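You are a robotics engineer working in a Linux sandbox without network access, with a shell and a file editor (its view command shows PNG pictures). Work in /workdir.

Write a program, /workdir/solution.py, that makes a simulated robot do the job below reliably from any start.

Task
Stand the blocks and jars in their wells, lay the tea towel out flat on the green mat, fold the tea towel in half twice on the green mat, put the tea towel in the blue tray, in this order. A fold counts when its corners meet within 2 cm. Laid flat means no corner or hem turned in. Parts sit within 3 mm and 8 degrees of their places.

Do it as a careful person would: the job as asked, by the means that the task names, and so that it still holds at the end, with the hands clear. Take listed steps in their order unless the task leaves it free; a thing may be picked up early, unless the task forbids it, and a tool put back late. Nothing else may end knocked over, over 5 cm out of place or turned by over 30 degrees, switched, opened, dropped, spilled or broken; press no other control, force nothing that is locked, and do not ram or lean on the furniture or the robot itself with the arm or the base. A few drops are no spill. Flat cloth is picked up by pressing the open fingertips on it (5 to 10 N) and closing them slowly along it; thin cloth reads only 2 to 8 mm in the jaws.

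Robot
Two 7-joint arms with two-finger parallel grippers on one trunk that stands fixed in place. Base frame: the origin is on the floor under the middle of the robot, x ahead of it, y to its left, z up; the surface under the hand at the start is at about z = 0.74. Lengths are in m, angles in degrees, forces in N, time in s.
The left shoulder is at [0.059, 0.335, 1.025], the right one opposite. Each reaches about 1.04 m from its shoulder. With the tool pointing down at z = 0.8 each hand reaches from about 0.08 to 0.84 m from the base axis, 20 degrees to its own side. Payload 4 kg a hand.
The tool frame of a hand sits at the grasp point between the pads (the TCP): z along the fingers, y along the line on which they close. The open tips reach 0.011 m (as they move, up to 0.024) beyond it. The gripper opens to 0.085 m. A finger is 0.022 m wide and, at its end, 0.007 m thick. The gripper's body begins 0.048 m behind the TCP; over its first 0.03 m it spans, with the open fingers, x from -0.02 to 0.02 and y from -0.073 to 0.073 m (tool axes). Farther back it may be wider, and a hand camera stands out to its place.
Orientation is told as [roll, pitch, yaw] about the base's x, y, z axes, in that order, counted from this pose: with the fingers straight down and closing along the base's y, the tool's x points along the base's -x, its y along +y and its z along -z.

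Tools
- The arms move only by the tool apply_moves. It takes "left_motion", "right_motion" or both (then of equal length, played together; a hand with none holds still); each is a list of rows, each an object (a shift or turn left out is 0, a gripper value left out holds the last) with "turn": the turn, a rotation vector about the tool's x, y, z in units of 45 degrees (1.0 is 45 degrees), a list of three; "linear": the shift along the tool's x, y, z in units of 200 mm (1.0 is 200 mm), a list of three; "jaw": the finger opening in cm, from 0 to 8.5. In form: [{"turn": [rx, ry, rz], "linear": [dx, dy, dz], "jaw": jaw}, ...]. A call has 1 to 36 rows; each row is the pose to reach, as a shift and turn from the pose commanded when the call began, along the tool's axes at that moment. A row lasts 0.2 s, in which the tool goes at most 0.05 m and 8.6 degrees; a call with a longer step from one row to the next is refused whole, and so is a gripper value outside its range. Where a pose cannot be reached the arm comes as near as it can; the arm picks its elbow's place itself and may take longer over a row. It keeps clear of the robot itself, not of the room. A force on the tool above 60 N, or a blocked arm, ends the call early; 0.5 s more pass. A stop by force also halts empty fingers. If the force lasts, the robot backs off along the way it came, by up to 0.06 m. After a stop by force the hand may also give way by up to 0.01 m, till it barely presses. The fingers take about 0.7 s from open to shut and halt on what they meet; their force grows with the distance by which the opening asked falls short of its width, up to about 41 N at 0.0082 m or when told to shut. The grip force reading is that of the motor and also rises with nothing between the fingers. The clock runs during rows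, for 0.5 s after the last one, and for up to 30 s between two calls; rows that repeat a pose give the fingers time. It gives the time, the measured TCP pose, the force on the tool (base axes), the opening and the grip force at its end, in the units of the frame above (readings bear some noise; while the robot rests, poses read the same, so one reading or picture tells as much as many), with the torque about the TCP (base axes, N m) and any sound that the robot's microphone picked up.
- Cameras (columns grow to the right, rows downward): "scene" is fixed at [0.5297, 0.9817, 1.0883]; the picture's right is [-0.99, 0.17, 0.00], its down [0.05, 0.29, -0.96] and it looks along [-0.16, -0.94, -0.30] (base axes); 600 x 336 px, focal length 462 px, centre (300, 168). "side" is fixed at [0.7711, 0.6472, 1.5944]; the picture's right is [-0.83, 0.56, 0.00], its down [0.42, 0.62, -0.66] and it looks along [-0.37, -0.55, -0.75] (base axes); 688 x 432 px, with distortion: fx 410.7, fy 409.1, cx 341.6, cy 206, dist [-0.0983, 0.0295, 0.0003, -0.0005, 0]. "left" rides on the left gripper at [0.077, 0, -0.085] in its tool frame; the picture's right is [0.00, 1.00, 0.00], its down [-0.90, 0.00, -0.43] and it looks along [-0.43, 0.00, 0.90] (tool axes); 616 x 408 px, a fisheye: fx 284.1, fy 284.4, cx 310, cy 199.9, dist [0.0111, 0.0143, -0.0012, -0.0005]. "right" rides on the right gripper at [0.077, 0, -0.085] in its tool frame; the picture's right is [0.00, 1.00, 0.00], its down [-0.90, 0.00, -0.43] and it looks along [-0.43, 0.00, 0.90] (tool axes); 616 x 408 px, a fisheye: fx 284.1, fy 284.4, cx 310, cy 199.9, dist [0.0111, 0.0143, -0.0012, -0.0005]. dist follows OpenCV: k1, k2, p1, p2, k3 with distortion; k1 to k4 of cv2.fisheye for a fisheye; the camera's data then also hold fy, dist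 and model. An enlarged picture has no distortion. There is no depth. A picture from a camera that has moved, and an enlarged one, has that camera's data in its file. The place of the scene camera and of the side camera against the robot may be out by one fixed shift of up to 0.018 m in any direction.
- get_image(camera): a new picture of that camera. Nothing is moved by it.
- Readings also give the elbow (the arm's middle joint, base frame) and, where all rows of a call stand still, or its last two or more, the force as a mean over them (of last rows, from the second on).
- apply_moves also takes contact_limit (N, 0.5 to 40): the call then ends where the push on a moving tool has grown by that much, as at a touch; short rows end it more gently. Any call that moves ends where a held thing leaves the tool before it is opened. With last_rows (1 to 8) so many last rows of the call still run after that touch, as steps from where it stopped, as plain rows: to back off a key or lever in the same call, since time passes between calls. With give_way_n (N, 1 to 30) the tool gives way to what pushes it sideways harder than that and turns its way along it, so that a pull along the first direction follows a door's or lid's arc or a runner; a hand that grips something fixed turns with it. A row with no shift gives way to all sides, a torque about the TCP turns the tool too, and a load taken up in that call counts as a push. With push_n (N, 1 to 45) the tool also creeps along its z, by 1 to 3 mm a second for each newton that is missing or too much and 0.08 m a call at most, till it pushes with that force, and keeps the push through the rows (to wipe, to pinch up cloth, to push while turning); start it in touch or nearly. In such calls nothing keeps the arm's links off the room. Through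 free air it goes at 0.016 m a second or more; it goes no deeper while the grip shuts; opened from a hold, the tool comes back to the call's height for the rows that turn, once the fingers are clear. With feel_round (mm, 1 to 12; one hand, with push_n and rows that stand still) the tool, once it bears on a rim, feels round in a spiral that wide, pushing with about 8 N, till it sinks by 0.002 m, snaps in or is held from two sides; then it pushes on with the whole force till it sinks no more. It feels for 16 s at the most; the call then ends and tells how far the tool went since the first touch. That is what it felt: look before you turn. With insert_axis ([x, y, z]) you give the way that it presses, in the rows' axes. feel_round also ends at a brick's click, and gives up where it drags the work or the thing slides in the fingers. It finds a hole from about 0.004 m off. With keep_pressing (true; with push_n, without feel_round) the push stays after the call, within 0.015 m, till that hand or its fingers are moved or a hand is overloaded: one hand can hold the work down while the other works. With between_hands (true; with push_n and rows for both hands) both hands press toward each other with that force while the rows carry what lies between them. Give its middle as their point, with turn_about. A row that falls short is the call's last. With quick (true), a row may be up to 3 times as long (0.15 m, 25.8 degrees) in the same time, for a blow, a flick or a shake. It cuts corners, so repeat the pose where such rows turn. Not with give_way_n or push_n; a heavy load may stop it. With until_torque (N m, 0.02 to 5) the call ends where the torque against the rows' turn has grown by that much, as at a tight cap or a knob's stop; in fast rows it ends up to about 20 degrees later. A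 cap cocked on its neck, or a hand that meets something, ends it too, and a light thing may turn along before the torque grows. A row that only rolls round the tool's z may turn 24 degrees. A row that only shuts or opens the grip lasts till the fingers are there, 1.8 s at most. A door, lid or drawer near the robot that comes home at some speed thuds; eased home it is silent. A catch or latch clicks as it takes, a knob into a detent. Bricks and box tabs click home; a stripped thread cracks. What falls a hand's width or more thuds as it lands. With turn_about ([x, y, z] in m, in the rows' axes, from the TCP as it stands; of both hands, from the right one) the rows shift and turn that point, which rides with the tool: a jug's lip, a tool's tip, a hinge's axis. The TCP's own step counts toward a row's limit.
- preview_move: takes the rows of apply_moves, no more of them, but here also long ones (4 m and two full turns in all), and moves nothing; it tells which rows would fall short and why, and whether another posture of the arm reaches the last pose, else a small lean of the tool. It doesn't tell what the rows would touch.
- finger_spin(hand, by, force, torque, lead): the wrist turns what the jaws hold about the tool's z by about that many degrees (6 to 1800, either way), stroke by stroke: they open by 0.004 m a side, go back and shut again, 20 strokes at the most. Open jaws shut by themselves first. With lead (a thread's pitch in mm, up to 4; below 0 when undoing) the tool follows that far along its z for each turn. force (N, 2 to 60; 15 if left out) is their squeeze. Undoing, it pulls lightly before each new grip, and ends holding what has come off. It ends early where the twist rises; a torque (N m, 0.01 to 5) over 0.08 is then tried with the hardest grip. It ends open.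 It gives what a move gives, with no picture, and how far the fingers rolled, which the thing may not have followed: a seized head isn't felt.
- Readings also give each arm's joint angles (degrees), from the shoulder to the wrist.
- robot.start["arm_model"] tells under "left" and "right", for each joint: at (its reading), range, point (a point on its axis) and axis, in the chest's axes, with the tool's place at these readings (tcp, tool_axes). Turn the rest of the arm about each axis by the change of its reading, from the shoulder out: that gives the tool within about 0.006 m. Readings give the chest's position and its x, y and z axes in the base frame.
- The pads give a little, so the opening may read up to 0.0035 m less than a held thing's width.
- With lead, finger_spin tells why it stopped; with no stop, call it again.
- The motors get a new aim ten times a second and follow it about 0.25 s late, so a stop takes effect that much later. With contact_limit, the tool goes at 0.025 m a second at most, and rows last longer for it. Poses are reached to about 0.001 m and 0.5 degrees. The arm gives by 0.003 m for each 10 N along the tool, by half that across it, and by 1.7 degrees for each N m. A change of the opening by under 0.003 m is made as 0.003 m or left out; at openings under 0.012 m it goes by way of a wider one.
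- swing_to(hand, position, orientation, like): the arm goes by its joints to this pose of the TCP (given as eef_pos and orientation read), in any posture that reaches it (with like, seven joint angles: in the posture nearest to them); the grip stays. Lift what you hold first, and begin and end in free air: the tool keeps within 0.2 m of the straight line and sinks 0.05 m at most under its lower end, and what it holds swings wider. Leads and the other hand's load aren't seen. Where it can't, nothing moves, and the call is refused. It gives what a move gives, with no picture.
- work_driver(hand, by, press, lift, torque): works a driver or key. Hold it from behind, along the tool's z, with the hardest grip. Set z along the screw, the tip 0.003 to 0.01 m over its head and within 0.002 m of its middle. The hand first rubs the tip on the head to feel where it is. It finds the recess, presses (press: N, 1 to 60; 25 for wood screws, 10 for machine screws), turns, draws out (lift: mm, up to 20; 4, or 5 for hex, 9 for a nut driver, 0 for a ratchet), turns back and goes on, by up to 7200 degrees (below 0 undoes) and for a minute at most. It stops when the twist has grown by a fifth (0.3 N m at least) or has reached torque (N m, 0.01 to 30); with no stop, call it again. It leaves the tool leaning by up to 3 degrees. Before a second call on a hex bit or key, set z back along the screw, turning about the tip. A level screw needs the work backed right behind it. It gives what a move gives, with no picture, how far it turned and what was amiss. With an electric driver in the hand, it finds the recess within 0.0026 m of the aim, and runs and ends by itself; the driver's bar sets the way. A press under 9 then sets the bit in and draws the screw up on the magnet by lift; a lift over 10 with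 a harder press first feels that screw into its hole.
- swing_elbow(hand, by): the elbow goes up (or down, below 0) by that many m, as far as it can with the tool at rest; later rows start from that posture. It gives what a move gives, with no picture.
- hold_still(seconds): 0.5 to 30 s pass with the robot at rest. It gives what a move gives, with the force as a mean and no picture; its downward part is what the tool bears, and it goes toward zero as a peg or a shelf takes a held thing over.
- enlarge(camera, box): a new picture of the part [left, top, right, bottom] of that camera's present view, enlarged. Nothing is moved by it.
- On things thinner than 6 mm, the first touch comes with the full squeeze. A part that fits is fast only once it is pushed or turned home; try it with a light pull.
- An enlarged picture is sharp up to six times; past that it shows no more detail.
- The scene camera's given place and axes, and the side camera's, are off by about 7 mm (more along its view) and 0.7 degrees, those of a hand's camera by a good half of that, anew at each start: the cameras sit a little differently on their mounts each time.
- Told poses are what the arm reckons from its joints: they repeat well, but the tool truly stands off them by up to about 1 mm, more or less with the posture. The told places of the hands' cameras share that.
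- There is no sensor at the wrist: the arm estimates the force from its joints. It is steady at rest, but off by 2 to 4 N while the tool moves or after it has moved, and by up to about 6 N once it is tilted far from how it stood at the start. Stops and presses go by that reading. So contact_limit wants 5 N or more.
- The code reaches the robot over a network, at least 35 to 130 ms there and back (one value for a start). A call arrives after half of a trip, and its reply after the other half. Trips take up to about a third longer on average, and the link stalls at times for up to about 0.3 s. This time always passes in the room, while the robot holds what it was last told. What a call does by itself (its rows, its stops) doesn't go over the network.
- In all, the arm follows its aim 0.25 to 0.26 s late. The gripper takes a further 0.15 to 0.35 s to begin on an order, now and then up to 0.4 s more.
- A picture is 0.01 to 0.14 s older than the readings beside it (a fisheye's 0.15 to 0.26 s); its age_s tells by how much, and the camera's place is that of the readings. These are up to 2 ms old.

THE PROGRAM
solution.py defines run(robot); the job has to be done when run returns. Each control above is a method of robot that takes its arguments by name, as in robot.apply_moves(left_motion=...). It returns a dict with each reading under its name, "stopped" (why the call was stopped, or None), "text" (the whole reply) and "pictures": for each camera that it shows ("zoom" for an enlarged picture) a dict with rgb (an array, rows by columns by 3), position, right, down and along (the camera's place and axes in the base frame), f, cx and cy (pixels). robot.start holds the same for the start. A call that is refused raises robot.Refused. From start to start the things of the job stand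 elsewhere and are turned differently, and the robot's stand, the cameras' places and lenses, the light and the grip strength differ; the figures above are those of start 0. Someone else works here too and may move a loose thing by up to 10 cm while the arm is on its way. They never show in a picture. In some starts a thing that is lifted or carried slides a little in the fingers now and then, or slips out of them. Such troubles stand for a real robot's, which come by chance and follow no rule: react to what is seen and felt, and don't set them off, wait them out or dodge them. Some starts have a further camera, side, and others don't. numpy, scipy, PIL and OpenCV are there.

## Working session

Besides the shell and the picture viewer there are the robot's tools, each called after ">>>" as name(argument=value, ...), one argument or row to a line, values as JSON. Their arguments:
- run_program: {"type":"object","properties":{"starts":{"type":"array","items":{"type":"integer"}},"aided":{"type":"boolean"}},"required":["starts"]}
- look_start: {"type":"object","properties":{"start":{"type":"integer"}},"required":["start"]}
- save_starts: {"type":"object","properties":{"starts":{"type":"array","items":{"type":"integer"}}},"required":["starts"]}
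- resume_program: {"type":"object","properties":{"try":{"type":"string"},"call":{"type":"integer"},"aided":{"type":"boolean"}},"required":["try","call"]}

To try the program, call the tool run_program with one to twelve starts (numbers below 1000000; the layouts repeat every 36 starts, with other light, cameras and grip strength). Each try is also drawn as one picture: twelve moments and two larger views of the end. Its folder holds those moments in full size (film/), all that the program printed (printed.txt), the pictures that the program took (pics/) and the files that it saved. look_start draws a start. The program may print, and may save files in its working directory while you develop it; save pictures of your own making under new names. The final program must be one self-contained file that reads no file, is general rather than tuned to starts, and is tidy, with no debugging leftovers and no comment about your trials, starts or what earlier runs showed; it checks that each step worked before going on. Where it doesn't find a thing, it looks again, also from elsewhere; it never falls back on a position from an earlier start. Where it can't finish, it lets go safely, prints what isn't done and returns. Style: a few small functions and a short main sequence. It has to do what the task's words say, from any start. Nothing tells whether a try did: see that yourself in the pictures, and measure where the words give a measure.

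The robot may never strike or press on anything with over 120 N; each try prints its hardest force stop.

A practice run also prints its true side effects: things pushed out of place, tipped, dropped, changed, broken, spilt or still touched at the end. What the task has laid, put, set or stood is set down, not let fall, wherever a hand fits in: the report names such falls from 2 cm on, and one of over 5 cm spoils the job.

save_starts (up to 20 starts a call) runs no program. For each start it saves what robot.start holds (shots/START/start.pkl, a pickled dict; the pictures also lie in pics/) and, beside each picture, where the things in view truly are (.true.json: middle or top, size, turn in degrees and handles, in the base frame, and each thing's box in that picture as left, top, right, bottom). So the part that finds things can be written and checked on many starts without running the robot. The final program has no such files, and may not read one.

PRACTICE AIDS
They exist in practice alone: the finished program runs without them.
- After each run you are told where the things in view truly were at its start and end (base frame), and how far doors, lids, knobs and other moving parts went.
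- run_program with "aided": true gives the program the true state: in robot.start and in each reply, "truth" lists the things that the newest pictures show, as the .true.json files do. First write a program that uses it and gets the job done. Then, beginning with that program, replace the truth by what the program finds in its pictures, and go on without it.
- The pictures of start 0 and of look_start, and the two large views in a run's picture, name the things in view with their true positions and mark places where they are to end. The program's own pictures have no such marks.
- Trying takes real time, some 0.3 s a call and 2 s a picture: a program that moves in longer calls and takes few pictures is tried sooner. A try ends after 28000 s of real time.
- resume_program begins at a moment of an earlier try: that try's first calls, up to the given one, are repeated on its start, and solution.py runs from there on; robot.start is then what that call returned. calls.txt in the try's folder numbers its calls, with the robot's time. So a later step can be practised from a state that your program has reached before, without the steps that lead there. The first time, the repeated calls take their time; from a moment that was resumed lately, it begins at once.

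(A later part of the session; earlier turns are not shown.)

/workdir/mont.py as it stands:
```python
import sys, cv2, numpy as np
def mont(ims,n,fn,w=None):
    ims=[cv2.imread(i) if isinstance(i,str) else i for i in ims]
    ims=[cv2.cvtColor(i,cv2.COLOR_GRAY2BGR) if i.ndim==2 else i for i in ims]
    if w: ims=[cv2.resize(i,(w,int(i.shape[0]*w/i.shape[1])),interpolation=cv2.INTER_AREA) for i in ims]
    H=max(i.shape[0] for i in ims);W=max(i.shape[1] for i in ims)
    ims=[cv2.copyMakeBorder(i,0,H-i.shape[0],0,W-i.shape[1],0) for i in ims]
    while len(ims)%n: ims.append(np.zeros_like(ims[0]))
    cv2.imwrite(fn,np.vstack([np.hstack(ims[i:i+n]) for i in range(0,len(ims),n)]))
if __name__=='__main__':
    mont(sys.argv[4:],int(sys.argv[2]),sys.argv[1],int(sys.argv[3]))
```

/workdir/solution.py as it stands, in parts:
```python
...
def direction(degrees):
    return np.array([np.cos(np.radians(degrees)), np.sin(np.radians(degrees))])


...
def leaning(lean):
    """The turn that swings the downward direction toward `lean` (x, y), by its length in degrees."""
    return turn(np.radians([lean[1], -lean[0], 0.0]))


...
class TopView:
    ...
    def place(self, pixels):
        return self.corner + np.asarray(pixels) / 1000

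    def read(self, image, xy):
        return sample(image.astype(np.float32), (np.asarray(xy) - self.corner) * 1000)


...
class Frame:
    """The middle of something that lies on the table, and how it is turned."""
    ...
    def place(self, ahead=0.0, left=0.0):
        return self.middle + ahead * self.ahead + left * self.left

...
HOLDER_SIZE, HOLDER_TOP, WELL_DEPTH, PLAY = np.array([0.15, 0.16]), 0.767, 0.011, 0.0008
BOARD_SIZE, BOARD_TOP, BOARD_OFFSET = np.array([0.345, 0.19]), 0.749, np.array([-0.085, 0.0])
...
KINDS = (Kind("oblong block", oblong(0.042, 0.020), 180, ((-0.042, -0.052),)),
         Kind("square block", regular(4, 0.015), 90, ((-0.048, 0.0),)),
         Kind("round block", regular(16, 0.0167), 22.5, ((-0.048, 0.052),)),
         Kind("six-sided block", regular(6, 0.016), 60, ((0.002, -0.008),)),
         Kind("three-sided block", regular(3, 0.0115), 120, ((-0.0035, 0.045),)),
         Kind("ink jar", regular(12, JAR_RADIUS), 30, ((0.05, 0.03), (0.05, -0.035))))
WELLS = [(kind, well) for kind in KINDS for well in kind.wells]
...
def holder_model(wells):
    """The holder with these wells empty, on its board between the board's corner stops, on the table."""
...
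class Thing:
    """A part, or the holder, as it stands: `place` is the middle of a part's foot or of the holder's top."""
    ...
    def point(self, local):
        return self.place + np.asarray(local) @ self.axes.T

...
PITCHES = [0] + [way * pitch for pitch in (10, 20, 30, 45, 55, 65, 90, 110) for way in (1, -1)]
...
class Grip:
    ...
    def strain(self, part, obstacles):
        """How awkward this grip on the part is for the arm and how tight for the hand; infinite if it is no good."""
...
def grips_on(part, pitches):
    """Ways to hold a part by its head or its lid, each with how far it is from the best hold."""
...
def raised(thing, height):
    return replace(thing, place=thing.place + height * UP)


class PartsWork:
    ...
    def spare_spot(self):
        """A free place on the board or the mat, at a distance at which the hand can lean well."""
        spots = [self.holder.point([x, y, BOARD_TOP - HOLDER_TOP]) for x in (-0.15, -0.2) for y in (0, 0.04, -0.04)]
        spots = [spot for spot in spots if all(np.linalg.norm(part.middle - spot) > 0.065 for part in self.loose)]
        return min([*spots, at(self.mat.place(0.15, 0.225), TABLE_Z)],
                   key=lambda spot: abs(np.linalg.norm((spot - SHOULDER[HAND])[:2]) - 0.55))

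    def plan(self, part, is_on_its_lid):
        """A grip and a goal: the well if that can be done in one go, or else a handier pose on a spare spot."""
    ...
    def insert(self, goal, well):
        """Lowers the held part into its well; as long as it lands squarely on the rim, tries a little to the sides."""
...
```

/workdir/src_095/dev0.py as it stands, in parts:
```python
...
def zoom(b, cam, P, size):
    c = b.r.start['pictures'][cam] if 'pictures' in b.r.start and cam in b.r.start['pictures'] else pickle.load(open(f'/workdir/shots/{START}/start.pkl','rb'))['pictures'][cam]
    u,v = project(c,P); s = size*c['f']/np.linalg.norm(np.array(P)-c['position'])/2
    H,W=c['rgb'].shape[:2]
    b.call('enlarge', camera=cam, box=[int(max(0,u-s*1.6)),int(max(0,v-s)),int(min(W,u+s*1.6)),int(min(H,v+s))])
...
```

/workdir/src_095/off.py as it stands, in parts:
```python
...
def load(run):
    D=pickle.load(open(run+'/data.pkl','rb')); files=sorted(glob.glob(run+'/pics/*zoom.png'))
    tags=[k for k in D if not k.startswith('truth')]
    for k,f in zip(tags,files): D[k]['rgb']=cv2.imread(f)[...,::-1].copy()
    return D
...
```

View /workdir/runs/095_start374/film.png

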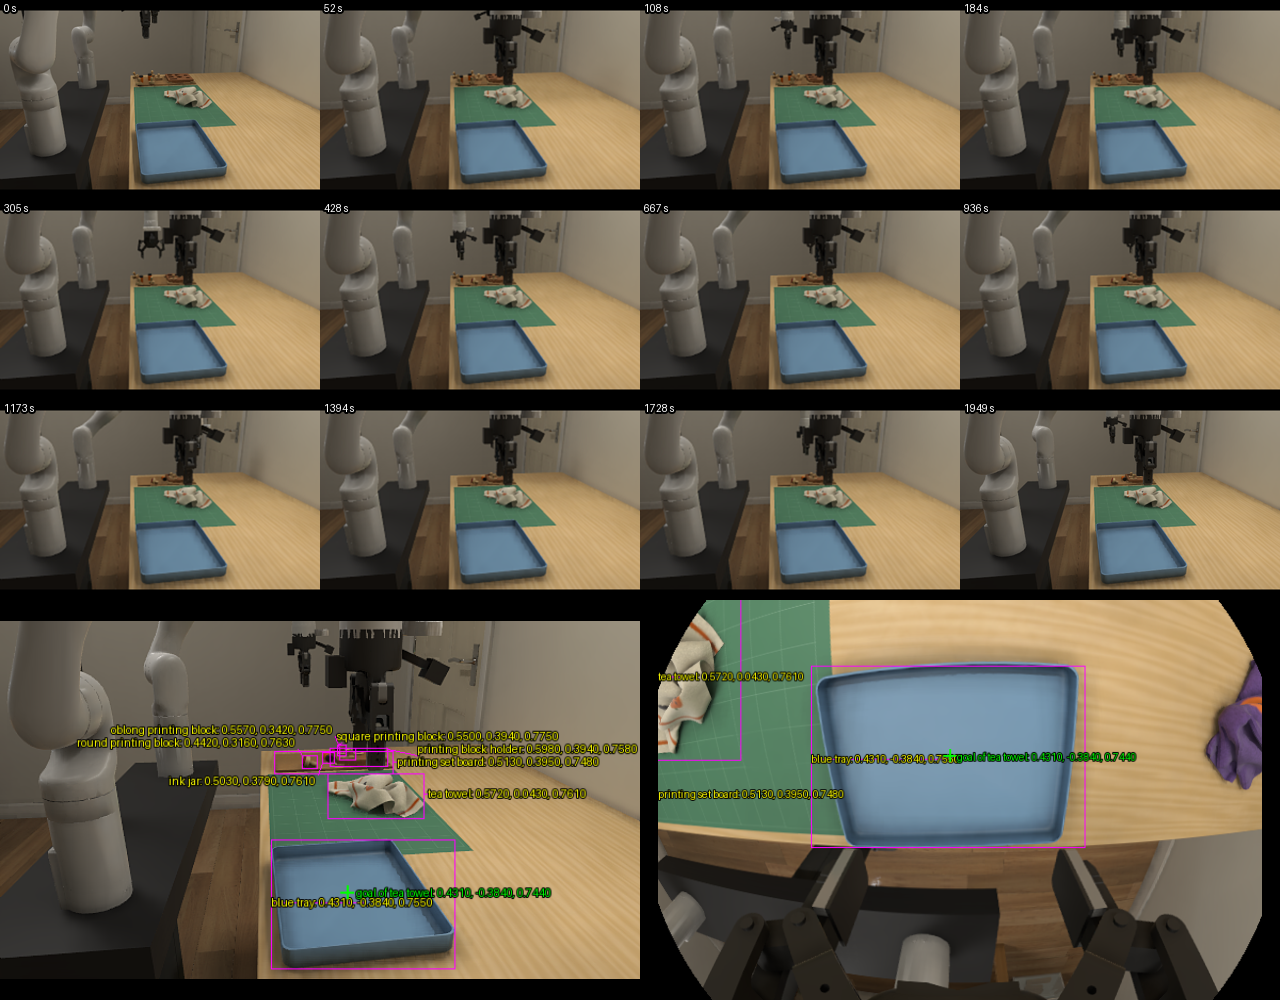

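```bash
cd /workdir && cat src/parts.py
```

```text
# ---------------------------------------------------------------- handling the parts

HAND = "left"
CARRY_Z = 0.865
PITCHES = [0] + [way * pitch for pitch in (10, 20, 30, 45, 55, 65, 90, 110) for way in (1, -1)]
PAD_SPOTS = ((0, 0.012), (0, 0.008), (0.004, 0.007), (-0.004, 0.007), (0.0055, 0.0055), (-0.0055, 0.0055))
BOX_BLEND = np.array([np.kron(np.kron([1 - a, a], [1 - b, b]), [1 - c, c]) for a, b, c in product(np.linspace(0, 1, 6), repeat=3)])
PROBES = [np.zeros(2)] + [0.0011 * direction(way) for way in (135, 180, 90, 315, 45, 225)]
SEARCH_SPOTS = ((-0.16, 0), (-0.16, 0), (0, 0), (-0.17, -0.13), (-0.17, 0.13), (-0.02, -0.17), (-0.02, 0.17), (0.15, 0))


@dataclass
class Grip:
    """The tool's axes and point in the frame of the part that it holds."""
    kind: Kind
    axes: np.ndarray
    point: np.ndarray

    @staticmethod
    def between(pose, part):
        return Grip(part.kind, part.axes.T @ pose.axes, part.local(pose.pos))

    @property
    def opening(self):
        return self.kind.handle_width + 0.016

    def pose_on(self, part):
        pose = pose_from(part.point(self.point), part.axes @ self.axes, 0.0)
        return replace(pose, yaw=easy_yaw(HAND, pose.pos, pose.yaw, 360))

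    def part_in(self, pose):
        axes = pose.axes @ self.axes.T
        return Thing(self.kind.model, axes, pose.pos - axes @ self.point, self.kind)

    def strain(self, part, obstacles):
        """How awkward this grip on the part is for the arm and how tight for the hand; infinite if it is no good."""
        pose = self.pose_on(part)
        margin = min(arm_margin(HAND, pose), arm_margin(HAND, replace(pose, pos=at(pose.pos, CARRY_Z))))
        wrist = abs(posture(HAND, pose)[1][6]) + np.linalg.norm(pose.lean)
        if margin < 0 or wrist > 150:
            return np.inf
        hand = (BOX_BLEND @ hand_boxes(pose, self.opening)).reshape(-1, 3)
        room = min(thing.gap_to(hand).min() for thing in [part, *obstacles])
        return np.inf if room < 0.0025 else 3000 * max(0.006 - room, 0) + max(10 - margin, 0) + 0.05 * wrist


def grips_on(part, pitches):
    """Ways to hold a part by its head or its lid, each with how far it is from the best hold."""
    kind = part.kind
    for spin, pitch, (aside, depth) in product(heading(part.axes[2]) + np.arange(0, 360, 15), pitches, PAD_SPOTS):
        axes = about_z(spin) @ FINGERS_DOWN @ turn(np.radians([0, pitch, 0]))
        point = kind.handle_height * UP - axes @ [aside, 0, tip_reach(kind.handle_width) - depth]
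        yield abs(pitch) + 3000 * (abs(aside) + 0.012 - depth), Grip(kind, axes, point)


def best_move(part, goals, most_pitch, obstacles):
    """The easiest grip that takes the part to one of the goals, and that goal; None if there is none."""
    best, least = None, np.inf
    for cost, grip in sorted(grips_on(part, [pitch for pitch in PITCHES if abs(pitch) <= most_pitch]), key=lambda pair: pair[0]):
        if cost < least:
            cost += grip.strain(part, obstacles)
        for goal in goals:
            if cost < least and cost + grip.strain(goal, obstacles) < least:
                best, least = (grip, goal), cost + grip.strain(goal, obstacles)
    return best


def raised(thing, height):
    return replace(thing, place=thing.place + height * UP)


class PartsWork:
    def __init__(self, arms, eye, mat):
        self.arms, self.eye, self.mat = arms, eye, mat
        self.holder = self.find_holder()
        self.filled, self.loose, self.grip = [], [], None

    @property
    def empty(self):
        return [(kind, well) for kind, well in WELLS if well not in [well for _, well in self.filled]]

    @property
    def seated(self):
        return [self.seat(kind, well) for kind, well in self.filled]

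    def seat(self, kind, well, spin=0.0):
        return Thing(kind.model, self.holder.axes @ about_z(spin), self.holder.point(at(well, -WELL_DEPTH)), kind)

    def views(self, target, distance, half_angle, yaws=(-90, -180, -270)):
        """Views of a point from several sides, beginning with the side that the hand is nearest to."""
        yaws = yaws[::-1] if self.arms.yaw[HAND] < np.mean(yaws) else yaws
        return [self.eye.look(target, yaw, distance, half_angle, 21) for yaw in yaws]

    def find_holder(self):
        for ahead, left in ((0.05, 0.38), (-0.1, 0.38), (0.15, 0.45)):
            spot = at(self.mat.place(ahead, left), HOLDER_TOP)
            holder = holder_in(self.eye.look(spot, -180, 0.3, 32, 18), spot)
            if holder:
                return holder.fitted(self.views(holder.place, 0.24, 27), SLIDING)
        raise Trouble("the holder was not found")

    def survey(self, spot):
        target = self.holder.point(at(spot, 0))
        views = self.views(target, 0.29, 33, (0, -90, -180, -270))
        self.loose = parts_in(views, self.holder, target, (0.28, 0.34), [kind for kind, _ in self.empty], self.seated)

    def inspect(self, expected):
        """The part at about the place of the expected one, from close by."""
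        place = expected.middle
        for _ in range(2):
            views = self.views(place, 0.245, 16)
            parts = parts_in(views, self.holder, place, (0.09, 0.09), [kind for kind, _ in self.empty], self.seated, [expected])
            part = min(parts, key=lambda part: np.linalg.norm(part.middle - place), default=None)
            if part is None or np.linalg.norm(part.middle - place) < 0.02:
                break
            place = part.middle
        if part is None or part.score(views) < 0.28:
            raise Trouble("a part is not where it was seen")
        part = part.fitted(views, LOOSE, reaches=(0.001, 0.001))
        if part.tilt < 4:
            part = replace(part, axes=about_z(heading(part.axes[:, 0])))
        gap = gaps_below(part.point(part.model.points), self.holder)
        return raised(part, -np.clip(gap, -0.003, 0.003)).fitted(views, SLIDING, reaches=(0.002, 0.001))

    def spare_spot(self):
        """A free place on the board or the mat, at a distance at which the hand can lean well."""
        spots = [self.holder.point([x, y, BOARD_TOP - HOLDER_TOP]) for x in (-0.15, -0.2) for y in (0, 0.04, -0.04)]
        spots = [spot for spot in spots if all(np.linalg.norm(part.middle - spot) > 0.065 for part in self.loose)]
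        return min([*spots, at(self.mat.place(0.15, 0.225), TABLE_Z)],
                   key=lambda spot: abs(np.linalg.norm((spot - SHOULDER[HAND])[:2]) - 0.55))

    def plan(self, part, is_on_its_lid):
        """A grip and a goal: the well if that can be done in one go, or else a handier pose on a spare spot."""
        def laid(axes):
            goal = Thing(kind.model, axes, spot, kind)
            return raised(goal, spot[2] - goal.point(kind.model.points)[:, 2].min())

        def options():
            if is_on_its_lid:
                yield [laid(leaning(90 * direction(way)) @ about_z(spin)) for way, spin in product(range(0, 360, 45), repeat=2)], 65
            else:
                yield from ((seats, 30), (standing, 65))
                turned = (laid(about_z(way - heading(part.axes[:, 2])) @ part.axes) for way in (90, -90, 135, -135, 45, -45, 180))
                yield from (([goal], 110) for goal in turned if best_move(goal, standing, 65, obstacles))

        kind, spot, obstacles = part.kind, self.spare_spot(), [self.holder, *self.loose, *self.seated]
        well = next(well for other, well in self.empty if other is kind)
        seats = [self.seat(kind, well, spin) for spin in np.arange(0, 360, kind.period)]
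        standing = [laid(about_z(spin)) for spin in range(0, 360, 30)]
        for goals, most_pitch in options():
            move = best_move(part, goals, most_pitch, obstacles)
            if move:
                return *move, well if goals is seats else None
        raise Trouble(f"no way was found to move the {kind.name}")

    @property
    def held(self):
        return self.grip.part_in(self.arms.pose(HAND))

    def pick(self, part):
        pose = replace(self.grip.pose_on(part), jaw=self.grip.opening)
        self.arms.travel(HAND, pose.moved(-0.035 * pose.axes[:, 2]))
        view = self.eye.picture(part.middle, 18)
        part = part.fitted([view], (0.001, 0.001, 0.0002, 0.002, 0.002, 0.03), reaches=(0.002, 0.001))
        if part.score([view]) < 0.25:
            raise Trouble(f"the {part.kind.name} has moved")
        pose = self.grip.pose_on(part)
        self.arms.go({HAND: pose.moved(-0.025 * pose.axes[:, 2])})
        self.arms.go({HAND: pose}, step=0.005, contact_limit=8)
        self.arms.set_jaws({HAND: 0.0})
        if abs(self.arms.width(HAND) - part.kind.handle_width) > 0.003:
            raise Trouble(f"the {part.kind.name} is not in the fingers")
        self.grip = Grip.between(self.arms.pose(HAND), part)

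    def carry(self, goal):
        """Takes the held part up, across and down to a pose."""
        here, there = self.arms.pose(HAND), self.grip.pose_on(goal)
        across = [here.toward(there, share) for share in np.linspace(0, 1, 5)]
        self.arms.go({HAND: [reachable(HAND, replace(pose, pos=at(pose.pos, CARRY_Z))) for pose in across] + [there]}, step=0.025)

    def refit_holder(self):
        """Finds the empty wells anew from where the hand is, right over them."""
        view = self.eye.picture(self.held.place, 24)
        for part in [self.held, *self.seated]:
            view.hide(part.point(part.model.points * 1.1))
        self.holder = replace(self.holder, model=holder_model(self.empty)).fitted([view], SLIDING, reaches=(0.003, 0.002, 0.001, 0.0006))

    def lower(self, goal, height):
        """Lowers the held part toward a pose from that height till it bears on something; gives the height left."""
        self.arms.go({HAND: [self.grip.pose_on(raised(self.held, max(goal.place[2] + height - self.held.place[2], 0))),
                             self.grip.pose_on(raised(goal, height))]}, step=0.004)
        self.arms.move({HAND: self.grip.pose_on(raised(goal, -0.005))}, step=0.0013, contact_limit=6)
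        return self.held.place[2] - goal.place[2]

    def insert(self, goal, well):
        """Lowers the held part into its well; as long as it lands squarely on the rim, tries a little to the sides."""
        spin = heading((self.holder.axes.T @ goal.axes)[:, 0])
        self.carry(raised(goal, WELL_DEPTH + 0.018))
        self.refit_holder()
        seat, height = self.seat(goal.kind, well, spin), WELL_DEPTH + 0.005
        for aside in PROBES:
            height = self.lower(replace(seat, place=seat.place + at(aside, 0)), height + 0.004)
            if height < 0.004:
                return self.filled.append((goal.kind, well))
            if abs(height - WELL_DEPTH) > 0.0016:
                break
        raise Trouble(f"the {goal.kind.name} does not go into its well")

    def set_down(self, goal):
        self.carry(raised(goal, 0.02))
        self.lower(goal, 0.014)

    def let_go(self):
        self.arms.move({HAND: self.arms.pose(HAND).moved(0.001 * UP)})
        self.arms.set_jaws({HAND: self.grip.opening})
        here = self.arms.pose(HAND)
        self.arms.go({HAND: here.moved(-0.03 * here.axes[:, 2])}, step=0.015)

    def put_back(self, part):
        """After a mishap, sets what is still in the fingers down where it came from."""
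        if self.arms.width(HAND) > 0.005 and self.arms.reading[HAND + "_grip_force"] > 10:
            self.set_down(part)
        self.let_go()

    def put_away(self, part):
        """Takes a part to its well, by way of a spare spot if it has to be turned first."""
        for _ in range(6):
            part = self.inspect(part)
            is_on_its_lid = part.kind.is_jar and part.tilt > 150
            part = end_for_end(part) if is_on_its_lid else part
            self.grip, goal, well = self.plan(part, is_on_its_lid)
            try:
                self.pick(part)
                self.insert(goal, well) if well else self.set_down(goal)
            except Trouble as trouble:
                print(f"Trying again: {trouble}.")
                self.put_back(part)
                continue
            self.let_go()
            if well:
                return
            part = end_for_end(goal) if is_on_its_lid else goal

    def check_wells(self):
        """Counts as filled the wells in which their parts are seen to sit, right way up and all the way down."""
        views = self.views(self.holder.place, 0.25, 24)
        self.holder = replace(self.holder, model=holder_model([])).fitted(views, SLIDING)
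        if self.holder.score(views) < 0.2:
            self.holder = self.find_holder()
            views = self.views(self.holder.place, 0.25, 24)
        self.filled = []
        for kind, well in WELLS:
            seat = replace(self.seat(kind, well), model=kind.model.above(WELL_DEPTH + 0.002))
            down, *up = (raised(seat, height).fitted(views, SNUG, reaches=(0.002, 0.001)).score(views) for height in (0, 0.006, WELL_DEPTH))
            if down > max(0.28, max(up) - 0.02) and not (kind.is_jar and lid_end_up(seat, views).tilt > 90):
                self.filled.append((kind, well))

    def place_in_line(self, part):
        """Parts that stand on the very edge of the board go first and lying ones last; otherwise far before near."""
        overhang = (np.abs(self.holder.local(part.middle)[:2] - BOARD_OFFSET) - BOARD_SIZE / 2).max()
        return part.tilt > 10 or abs(overhang) > 0.009, part.tilt > 45, -part.place[0]

    def fill_wells(self):
        for spot in SEARCH_SPOTS * 2:
            self.survey(spot)
            self.loose.sort(key=self.place_in_line)
            while self.loose:
                try:
                    self.put_away(self.loose.pop(0))
                except Trouble as trouble:
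                    print(f"Trying again: {trouble}.")
            self.check_wells()
            if not self.empty:
                return
        raise Trouble("not in a well: " + ", ".join(kind.name for kind, _ in self.empty))
```

```bash
cd /workdir && nproc && mkdir -p v && python3 - <<'E'
import glob,re
for s in (376,382):
    print(s, sorted(glob.glob(f'runs/095_start{s}/pics/*zoom.png'))[-3:])
print(sorted(glob.glob('runs/095_start374/pics/*zoom.png'))[-14:])
E
python3 mont.py v/m.png 3 420 $(ls runs/095_start376/pics/*zoom.png | tail -1) $(ls runs/095_start382/pics/*zoom.png | tail -1) $(ls runs/095_start374/pics/*zoom.png | tail -13 | head -4); cat runs/095_start374/printed.txt | head -8; grep -n "^class\|^def \|^[A-Z_, ]* = " src/seeing.py src/vision.py | cut -c1-190 | head -90
```

```text
2
376 ['runs/095_start376/pics/847_zoom.png', 'runs/095_start376/pics/849_zoom.png', 'runs/095_start376/pics/859_zoom.png']
382 ['runs/095_start382/pics/974_zoom.png', 'runs/095_start382/pics/984_zoom.png', 'runs/095_start382/pics/994_zoom.png']
['runs/095_start374/pics/715_zoom.png', 'runs/095_start374/pics/717_zoom.png', 'runs/095_start374/pics/719_zoom.png', 'runs/095_start374/pics/721_zoom.png', 'runs/095_start374/pics/723_zoom.png', 'runs/095_start374/pics/725_zoom.png', 'runs/095_start374/pics/727_zoom.png', 'runs/095_start374/pics/730_zoom.png', 'runs/095_start374/pics/732_zoom.png', 'runs/095_start374/pics/734_zoom.png', 'runs/095_start374/pics/736_zoom.png', 'runs/095_start374/pics/738_zoom.png', 'runs/095_start374/pics/740_zoom.png', 'runs/095_start374/pics/742_zoom.png']
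Trying again: the round block does not go into its well.
Trying again: the round block does not go into its well.
Trying again: the arm did not arrive (stopped in row 14 (left hand): the held thing left the tool; the commanded pose is now the measured one).
Trying again: the arm did not arrive (stopped in row 9 (left hand): the held thing left the tool; the commanded pose is now the measured one).
Trying again: a part is not where it was seen.
Trying again: a part is not where it was seen.
Trying again: no way was found to move the ink jar.
Trying again: no way was found to move the round block.
src/seeing.py:5:RUBBER, BASE_HEIGHT, HEAD_HEIGHT, HEAD_RADIUS = 0.0028, 0.015, 0.032, 0.008
src/seeing.py:6:KNOB = ((0.0063, 0.017), (0.0063, 0.0225), (0.008, 0.0265), (0.008, 0.032), (0.008, 0.037), (0.0072, 0.039), (0.005, 0.04))
src/seeing.py:7:JAR_RADIUS, LID_HEIGHT, JAR_HEIGHT = 0.012, 0.0325, 0.042
src/seeing.py:8:HOLDER_SIZE, HOLDER_TOP, WELL_DEPTH, PLAY = np.array([0.15, 0.16]), 0.767, 0.011, 0.0008
src/seeing.py:9:BOARD_SIZE, BOARD_TOP, BOARD_OFFSET = np.array([0.345, 0.19]), 0.749, np.array([-0.085, 0.0])
src/seeing.py:12:def regular(sides, inradius):
src/seeing.py:18:def oblong(length, width):
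src/seeing.py:22:def wall_normals(polygon):
src/seeing.py:26:def prism(polygon, bottom, top):
src/seeing.py:32:def rim_edges(polygon, z, facing, spacing=0.004):
src/seeing.py:41:def corner_edges(polygon, heights):
src/seeing.py:47:def turned_surface(profile):
src/seeing.py:55:class Model:
src/seeing.py:111:class Kind:
src/seeing.py:134:KINDS = (Kind("oblong block", oblong(0.042, 0.020), 180, ((-0.042, -0.052),)),
src/seeing.py:140:WELLS = [(kind, well) for kind in KINDS for well in kind.wells]
src/seeing.py:143:def well_rim(kind, well):
src/seeing.py:148:def holder_model(wells):
src/seeing.py:158:class Thing:
src/seeing.py:211:LOOSE = (0.004, 0.004, 0.004, 0.3, 0.3, 0.3)
src/seeing.py:212:SNUG = (0.001, 0.001, 0.0005, 0.01, 0.01, 0.03)
src/seeing.py:213:SLIDING = (0.004, 0.004, 0.00002, 0.0002, 0.0002, 0.3)
src/seeing.py:216:def holder_in(view, middle):
src/seeing.py:231:def peaks_in(values, grid, apart, count):
src/seeing.py:240:def is_orange(rgb):
src/seeing.py:245:def seeds(views, middle, size):
src/seeing.py:263:def trial_turns(period):
src/seeing.py:271:def gaps_below(points, holder):
src/seeing.py:278:def best_pose(kind, seed, views, holder):
src/seeing.py:297:def end_for_end(jar, height=JAR_HEIGHT):
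src/seeing.py:301:def lid_end_up(jar, views):
src/seeing.py:319:def parts_in(views, holder, middle, size, kinds, known, expected=()):
src/vision.py:5:MAT_SIZE = np.array([0.37, 0.54])
src/vision.py:6:MAT_COLOUR = np.array([95.0, 140.0, 116.0])
src/vision.py:7:EDGE_FLOOR = 0.035
src/vision.py:10:def sample(image, pixels):
src/vision.py:18:def softened(errors, scale):
src/vision.py:23:def tints(rgb):
src/vision.py:29:def largest(mask):
src/vision.py:34:def opened(mask, size):
src/vision.py:39:def outline(mask):
src/vision.py:44:def doubled(vectors):
src/vision.py:50:class View:
src/vision.py:106:def green_patch(view):
src/vision.py:112:def mat_border(view):
src/vision.py:126:def fit_mount(views, mat, doubt):
src/vision.py:147:class TopView:
src/vision.py:165:class Frame:
src/vision.py:185:class Eye:
src/vision.py:236:PARKED = {"left": Pose(np.array([0.45, 0.55, 0.97]), -180.0), "right": Pose(np.array([0.45, -0.40, 0.97]), -180.0)}
src/vision.py:237:STATIONS = {"left": ((0, 0, -180, 0.40), (0, -0.08, -270, 0.36), (0.13, 0.22, -270, 0.25), (0.13, 0.22, -180, 0.25),
src/vision.py:242:def park(arms, hand):
src/vision.py:247:def set_up_eyes(arms):
```

View /workdir/v/m.png

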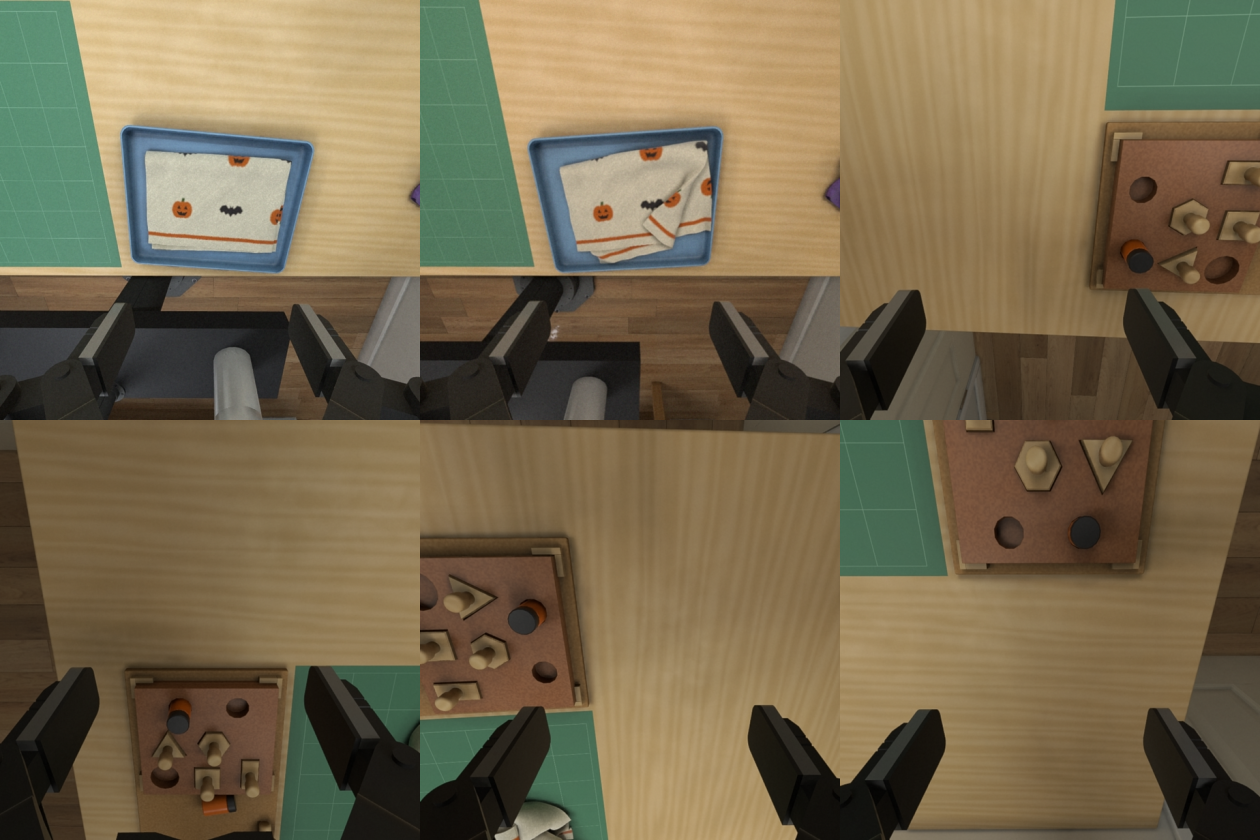

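```bash
cd /workdir && cat > /tmp/p374.py <<'E'
import sys,glob,json,time; sys.path.insert(0,'/workdir')
from solution import *
import solution as S
kinds={k.name:k for k in KINDS}
holder=Thing(holder_model(WELLS),np.eye(3),np.array([0.598,0.3945,HOLDER_TOP]))
w=PartsWork.__new__(PartsWork); w.holder=holder; w.mat=Frame(np.array([0.503,0.02]),0.0)
w.filled=[(k,we) for k,we in WELLS if k.name!='round block' and not (k.is_jar and we[1]<0)]
def lying(kind,mid,head):
    axes=leaning(90*direction(head))
    t=Thing(kind.model,axes,np.zeros(3),kind)
    t=replace(t,place=np.array(mid)-t.middle)
    return raised(t,BOARD_TOP-t.point(kind.model.points)[:,2].min())
which=sys.argv[1]
print([ (k.name,k.handle_height,k.handle_width) for k in KINDS])
for head in map(float,sys.argv[2:]):
    jar=lying(kinds['ink jar'],[0.503,0.379,0.761],head if which=='j' else -80); rb=lying(kinds['round block'],[0.442,0.316,0.763],head if which=='r' else 0)
    part,other=(jar,rb) if which=='j' else (rb,jar)
    w.loose=[other]; t=time.time()
    obstacles=[holder,other,*w.seated]
    n=sum(np.isfinite(g.strain(part,obstacles)) for c,g in grips_on(part,[p for p in PITCHES if abs(p)>=45]))
    try: g,goal,well=w.plan(part,False); r=('ok',round(goal.tilt),goal.place.round(3))
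    except Trouble as e: r=str(e)
    print(which,head,part.axes[:,2].round(2),'grips',n,'spot',w.spare_spot().round(3),r,round(time.time()-t,1),flush=True)
E
(timeout 45 python3 /tmp/p374.py j -80 & timeout 45 python3 /tmp/p374.py r 0 180 & wait); python3 - <<'E'
import glob,json,numpy as np
for f in sorted(glob.glob('/workdir/runs/095_start374/pics/*zoom.json'))[-150:]:
    d=json.load(open(f)); p=np.array(d['position']); a=np.array(d['along']); t=p+a*(0.763-p[2])/a[2]
    if np.linalg.norm(t[:2]-[0.442,0.316])<0.02 or np.linalg.norm(t[:2]-[0.503,0.379])<0.02: print(f[-13:],t.round(3),np.round(d['right'],1))
E
```

```text
[('oblong block', 0.032, 0.016), ('square block', 0.032, 0.016), ('round block', 0.032, 0.016), ('six-sided block', 0.032, 0.016), ('three-sided block', 0.032, 0.016), ('ink jar', 0.033, 0.024)]
r 0.0 [-1. -0.  0.] grips 16 spot [0.653 0.245 0.74 ] ('ok', 90, array([0.653, 0.245, 0.757])) 4.3
r 180.0 [ 1. -0.  0.] grips 22 spot [0.653 0.245 0.74 ] ('ok', 0, array([0.653, 0.245, 0.74 ])) 1.8
[('oblong block', 0.032, 0.016), ('square block', 0.032, 0.016), ('round block', 0.032, 0.016), ('six-sided block', 0.032, 0.016), ('three-sided block', 0.032, 0.016), ('ink jar', 0.033, 0.024)]
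j -80.0 [-0.17  0.98  0.  ] grips 0 spot [0.653 0.245 0.74 ] no way was found to move the ink jar 16.4
437_zoom.json [0.501 0.366 0.763] [1. 0. 0.]
466_zoom.json [0.505 0.366 0.763] [1. 0. 0.]
518_zoom.json [0.503 0.365 0.763] [ 1. -0.  0.]
546_zoom.json [0.502 0.365 0.763] [ 1. -0.  0.]
573_zoom.json [0.501 0.364 0.763] [1. 0. 0.]
600_zoom.json [0.502 0.365 0.763] [1. 0. 0.]
642_zoom.json [0.503 0.362 0.763] [ 1. -0.  0.]
645_zoom.json [0.502 0.364 0.763] [ 1. -0.  0.]
709_zoom.json [0.506 0.363 0.763] [1. 0. 0.]
```

```bash
cd /workdir && python3 mont.py v/m.png 4 400 $(for n in 437 439 441 443 445 447 449 451; do ls runs/095_start374/pics/${n}_zoom.png 2>/dev/null; done) && sed -n 190,262p runs/095_start374/calls.txt | awk '{printf "%s:%s:%s ", $1,$2,substr($4,1,2)}'; sed -n 155,210p src/seeing.py; grep -n "def hand_boxes" -A22 src/core.py
```

```text
190:437.9:en 191:439.3:ap 192:442.1:ap 193:443.2:ap 194:445.2:ap 195:446.3:ap 196:450.4:ap 197:451.1:ap 198:452.5:ap 199:453.6:ap 200:454.6:ap 201:459.9:sw 202:461.1:ap 203:461.1:en 204:466.3:sw 205:466.4:en 206:471.6:sw 207:471.6:en 208:477.4:sw 209:477.4:en 210:482.6:sw 211:482.8:en 212:487.9:sw 213:488.0:en 214:496.2:sw 215:497.7:ap 216:497.7:en 217:498.7:ap 218:500.3:ap 219:501.8:ap 220:506.0:ap 221:506.0:en 222:507.4:ap 223:512.3:ap 224:513.0:ap 225:514.6:ap 226:515.5:ap 227:516.7:ap 228:521.0:sw 229:522.5:ap 230:522.5:en 231:527.7:sw 232:527.8:en 233:533.0:sw 234:533.1:en 235:537.3:sw 236:537.4:en 237:542.6:sw 238:542.6:en 239:547.8:sw 240:547.8:en 241:553.7:sw 242:553.8:en 243:559.2:sw 244:559.2:en 245:564.3:sw 246:564.3:en 247:569.5:sw 248:569.5:en 249:576.1:sw 250:576.2:en 251:581.5:sw 252:581.5:en 253:586.7:sw 254:586.8:en 255:595.5:sw 256:596.9:ap 257:597.0:en 258:597.8:ap 259:599.5:ap 260:601.1:ap 261:605.2:ap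 262:605.2:en 

@dataclass
class Thing:
    """A part, or the holder, as it stands: `place` is the middle of a part's foot or of the holder's top."""
    model: Model
    axes: np.ndarray
    place: np.ndarray
    kind: Kind = None

    @property
    def tilt(self):
        return np.degrees(np.arccos(np.clip(self.axes[2, 2], -1, 1)))

    @property
    def middle(self):
        return self.point(0.015 * UP)

    def point(self, local):
        return self.place + np.asarray(local) @ self.axes.T

    def local(self, points):
        return (points - self.place) @ self.axes

    def gap_to(self, points):
        """About how far the points lie outside it."""
        local = self.local(points)
        return np.min([(local @ faces[:, :3].T - faces[:, 3]).max(-1) for faces in self.model.solids], axis=0)

    def score(self, views):
        return self.model.support(views, self.axes[None], self.place[None], 0.0003)[0]

    def changes(self, amounts, frame):
        """Axes and places after shifts and turns along the frame's axes; the turns are about a block's head."""
        axes, pivot = turn(amounts[..., 3:] @ frame.T) @ self.axes, UP * HEAD_HEIGHT * (self.kind is not None)
        return axes, self.point(pivot) + amounts[..., :3] @ frame.T - axes @ pivot

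    def searched(self, views, leeway, frame=np.eye(3)):
        """The pose, within about the leeway of three shifts and three turns, that the views bear out best."""
        random, best = np.random.default_rng(0), np.zeros((1, 6))
        for spread, blur in ((1.0, 0.0015), (0.5, 0.001), (0.25, 0.0006)):
            trials = np.vstack([best, best[random.integers(len(best), size=300)] + random.normal(size=(300, 6)) * spread])
            scores = self.model.support(views, *self.changes(trials * leeway, frame), blur)
            best = trials[np.argsort(0.005 * (trials ** 2).sum(1) - scores)[:8]]
        return Thing(self.model, *self.changes(best[0] * leeway, frame), self.kind)

    def fitted(self, views, leeway, frame=np.eye(3), reaches=(0.003, 0.002, 0.001, 0.001)):
        """The pose nearby, within the leeway of three shifts and three turns, at which the edges fit the views best."""
        leeway, change = np.array(leeway), np.zeros(6)
        for reach in reaches:
            misfits = self.model.misfits(views, *self.changes(change, frame), reach)
            change = least_squares(lambda change: np.concatenate([misfits(*self.changes(change, frame)), change / leeway]),
                                   change, x_scale=np.minimum(leeway, [0.001] * 3 + [0.05] * 3), max_nfev=8).x
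        return Thing(self.model, *self.changes(change, frame), self.kind)


139:def hand_boxes(pose, opening):
140-    """The corners of boxes round the two pads, the two fingers, the gripper's body and its camera."""
141-    tip, half = tip_reach(opening), opening / 2
142-    spans = [((-0.0115, 0.0115), (side * half, side * (half + 0.008)), (tip - 0.04, tip)) for side in (1, -1)]
143-    spans += [((-0.013, 0.013), (side * half, side * (half + 0.022)), (tip - 0.07, tip - 0.022)) for side in (1, -1)]
144-    spans += [((-0.035, 0.035), (-0.06, 0.06), (-0.16, -0.05)), ((0.05, 0.105), (-0.03, 0.03), (-0.13, -0.07))]
145-    return np.array([list(product(*span)) for span in spans]) @ pose.axes.T + pose.pos
146-
147-
148-class Arms:
149-    """The robot with its latest readings, driven by poses in the base frame."""
150-
151-    def __init__(self, robot):
152-        self.robot = robot
153-        self.reading = robot.start
154-        self.yaw = {hand: 0.0 for hand in HANDS}
155-
156-    def pose(self, hand):
157-        axes = Rotation.from_euler("xyz", self.reading[hand + "_orientation"], degrees=True).as_matrix()
158-        return pose_from(self.reading[hand + "_eef_pos"], axes @ FINGERS_DOWN, self.yaw[hand])
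159-
160-    def width(self, hand):
161-        return self.reading[hand + "_width"]
```

View /workdir/v/m.png

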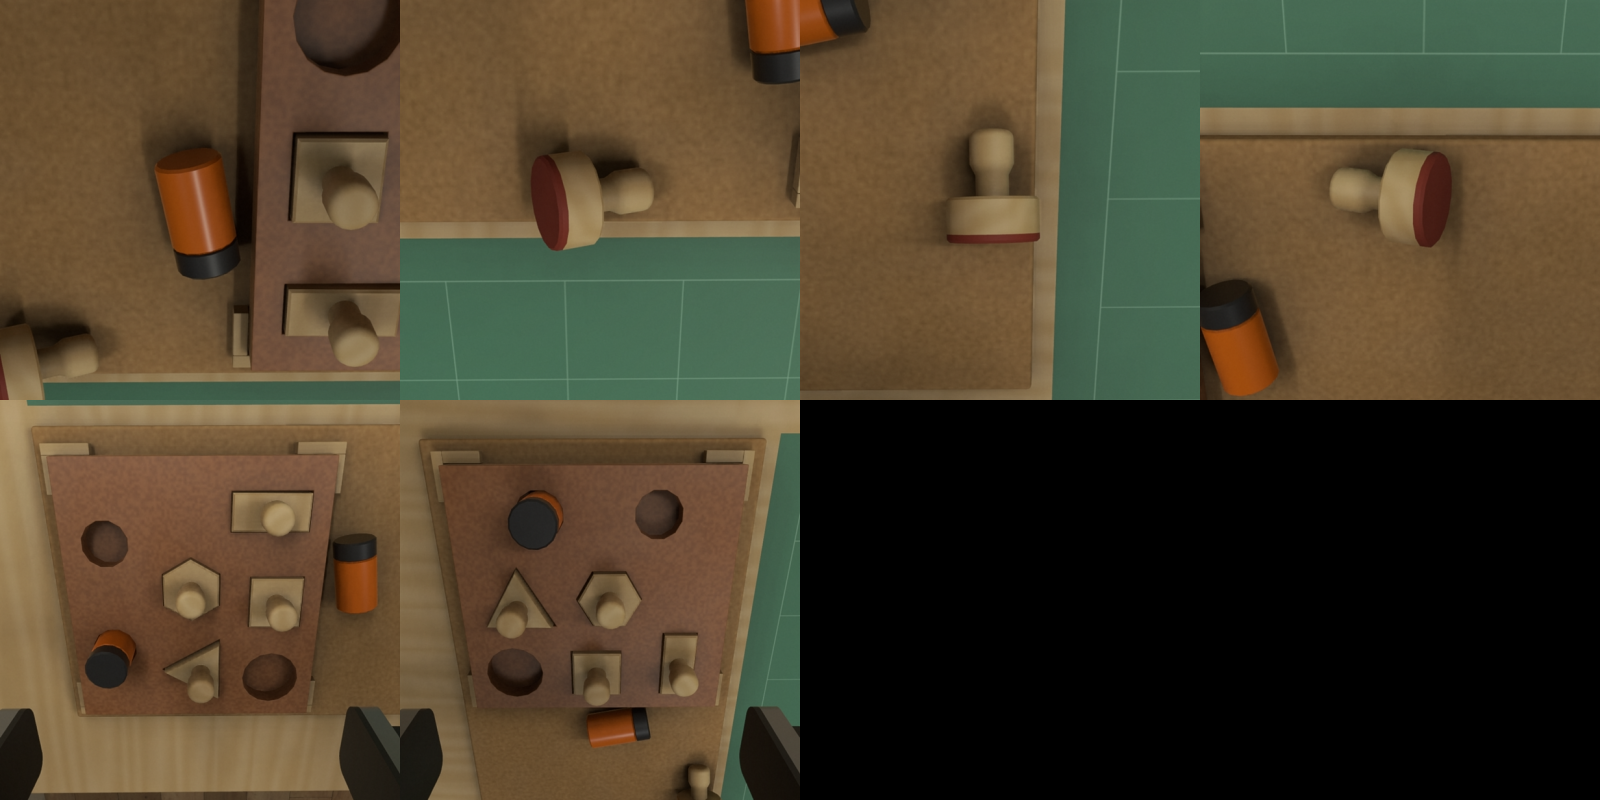

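```bash
cd /workdir && python3 - <<'E'
import glob,os,re,time,collections,itertools,math
R=collections.defaultdict(list)
for d in glob.glob('runs/[0-9]*_*'):
    try: R[int(os.path.basename(d)[:3])].append((len(open(d+'/calls.txt').read().splitlines()),os.path.getmtime(d+'/film.png')))
    except Exception: pass
prev=None
for n in sorted(R):
    end=max(t for _,t in R[n]); calls=max(c for c,_ in R[n])
    if prev and calls>300 and len(R[n])<=6: print(n,'starts',len(R[n]),'max calls',calls,'min since previous run ended',round((end-prev)/60))
    prev=end
C={372:[[0.308,-0.197],[0.299,-0.202],[0.297,-0.206],[0.305,-0.204]],373:[[0.355,-0.192],[0.352,-0.186],[0.35,-0.186],[0.359,-0.182]],
375:[[0.413,-0.283],[0.405,-0.281],[0.405,-0.28],[0.415,-0.277]],376:[[0.376,-0.164],[0.365,-0.17],[0.359,-0.169],[0.379,-0.188]],
377:[[0.278,-0.104],[0.268,-0.112],[0.269,-0.113],[0.277,-0.112]],378:[[0.369,-0.255],[0.357,-0.264],[0.357,-0.266],[0.364,-0.265]],
379:[[0.371,-0.168],[0.357,-0.168],[0.371,-0.167],[0.371,-0.167]],380:[[0.386,-0.159],[0.398,-0.153],[0.401,-0.156],[0.396,-0.156]],
381:[[0.463,-0.073],[0.451,-0.079],[0.452,-0.083],[0.458,-0.083]],382:[[0.457,-0.341],[0.428,-0.379],[0.448,-0.368],[0.445,-0.369]],
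383:[[0.263,-0.179],[0.252,-0.182],[0.25,-0.186],[0.26,-0.187]]}
print({s:round(1000*max(math.dist(a,b) for a,b in itertools.combinations(c,2))) for s,c in C.items()})
E
cmp solution.py runs/095_start372/solution.py && echo same_as_tested; grep -c "open(\|np.load\|imread\|truth" solution.py
python3 mont.py v/m.png 5 320 $(for s in 372 373 375 377 378 379 380 381 383; do ls runs/095_start$s/pics/*zoom.png | tail -1; done)
```

```text
{372: 14, 373: 11, 375: 11, 376: 28, 377: 13, 378: 16, 379: 14, 380: 15, 381: 15, 382: 48, 383: 15}
same_as_tested
0
```

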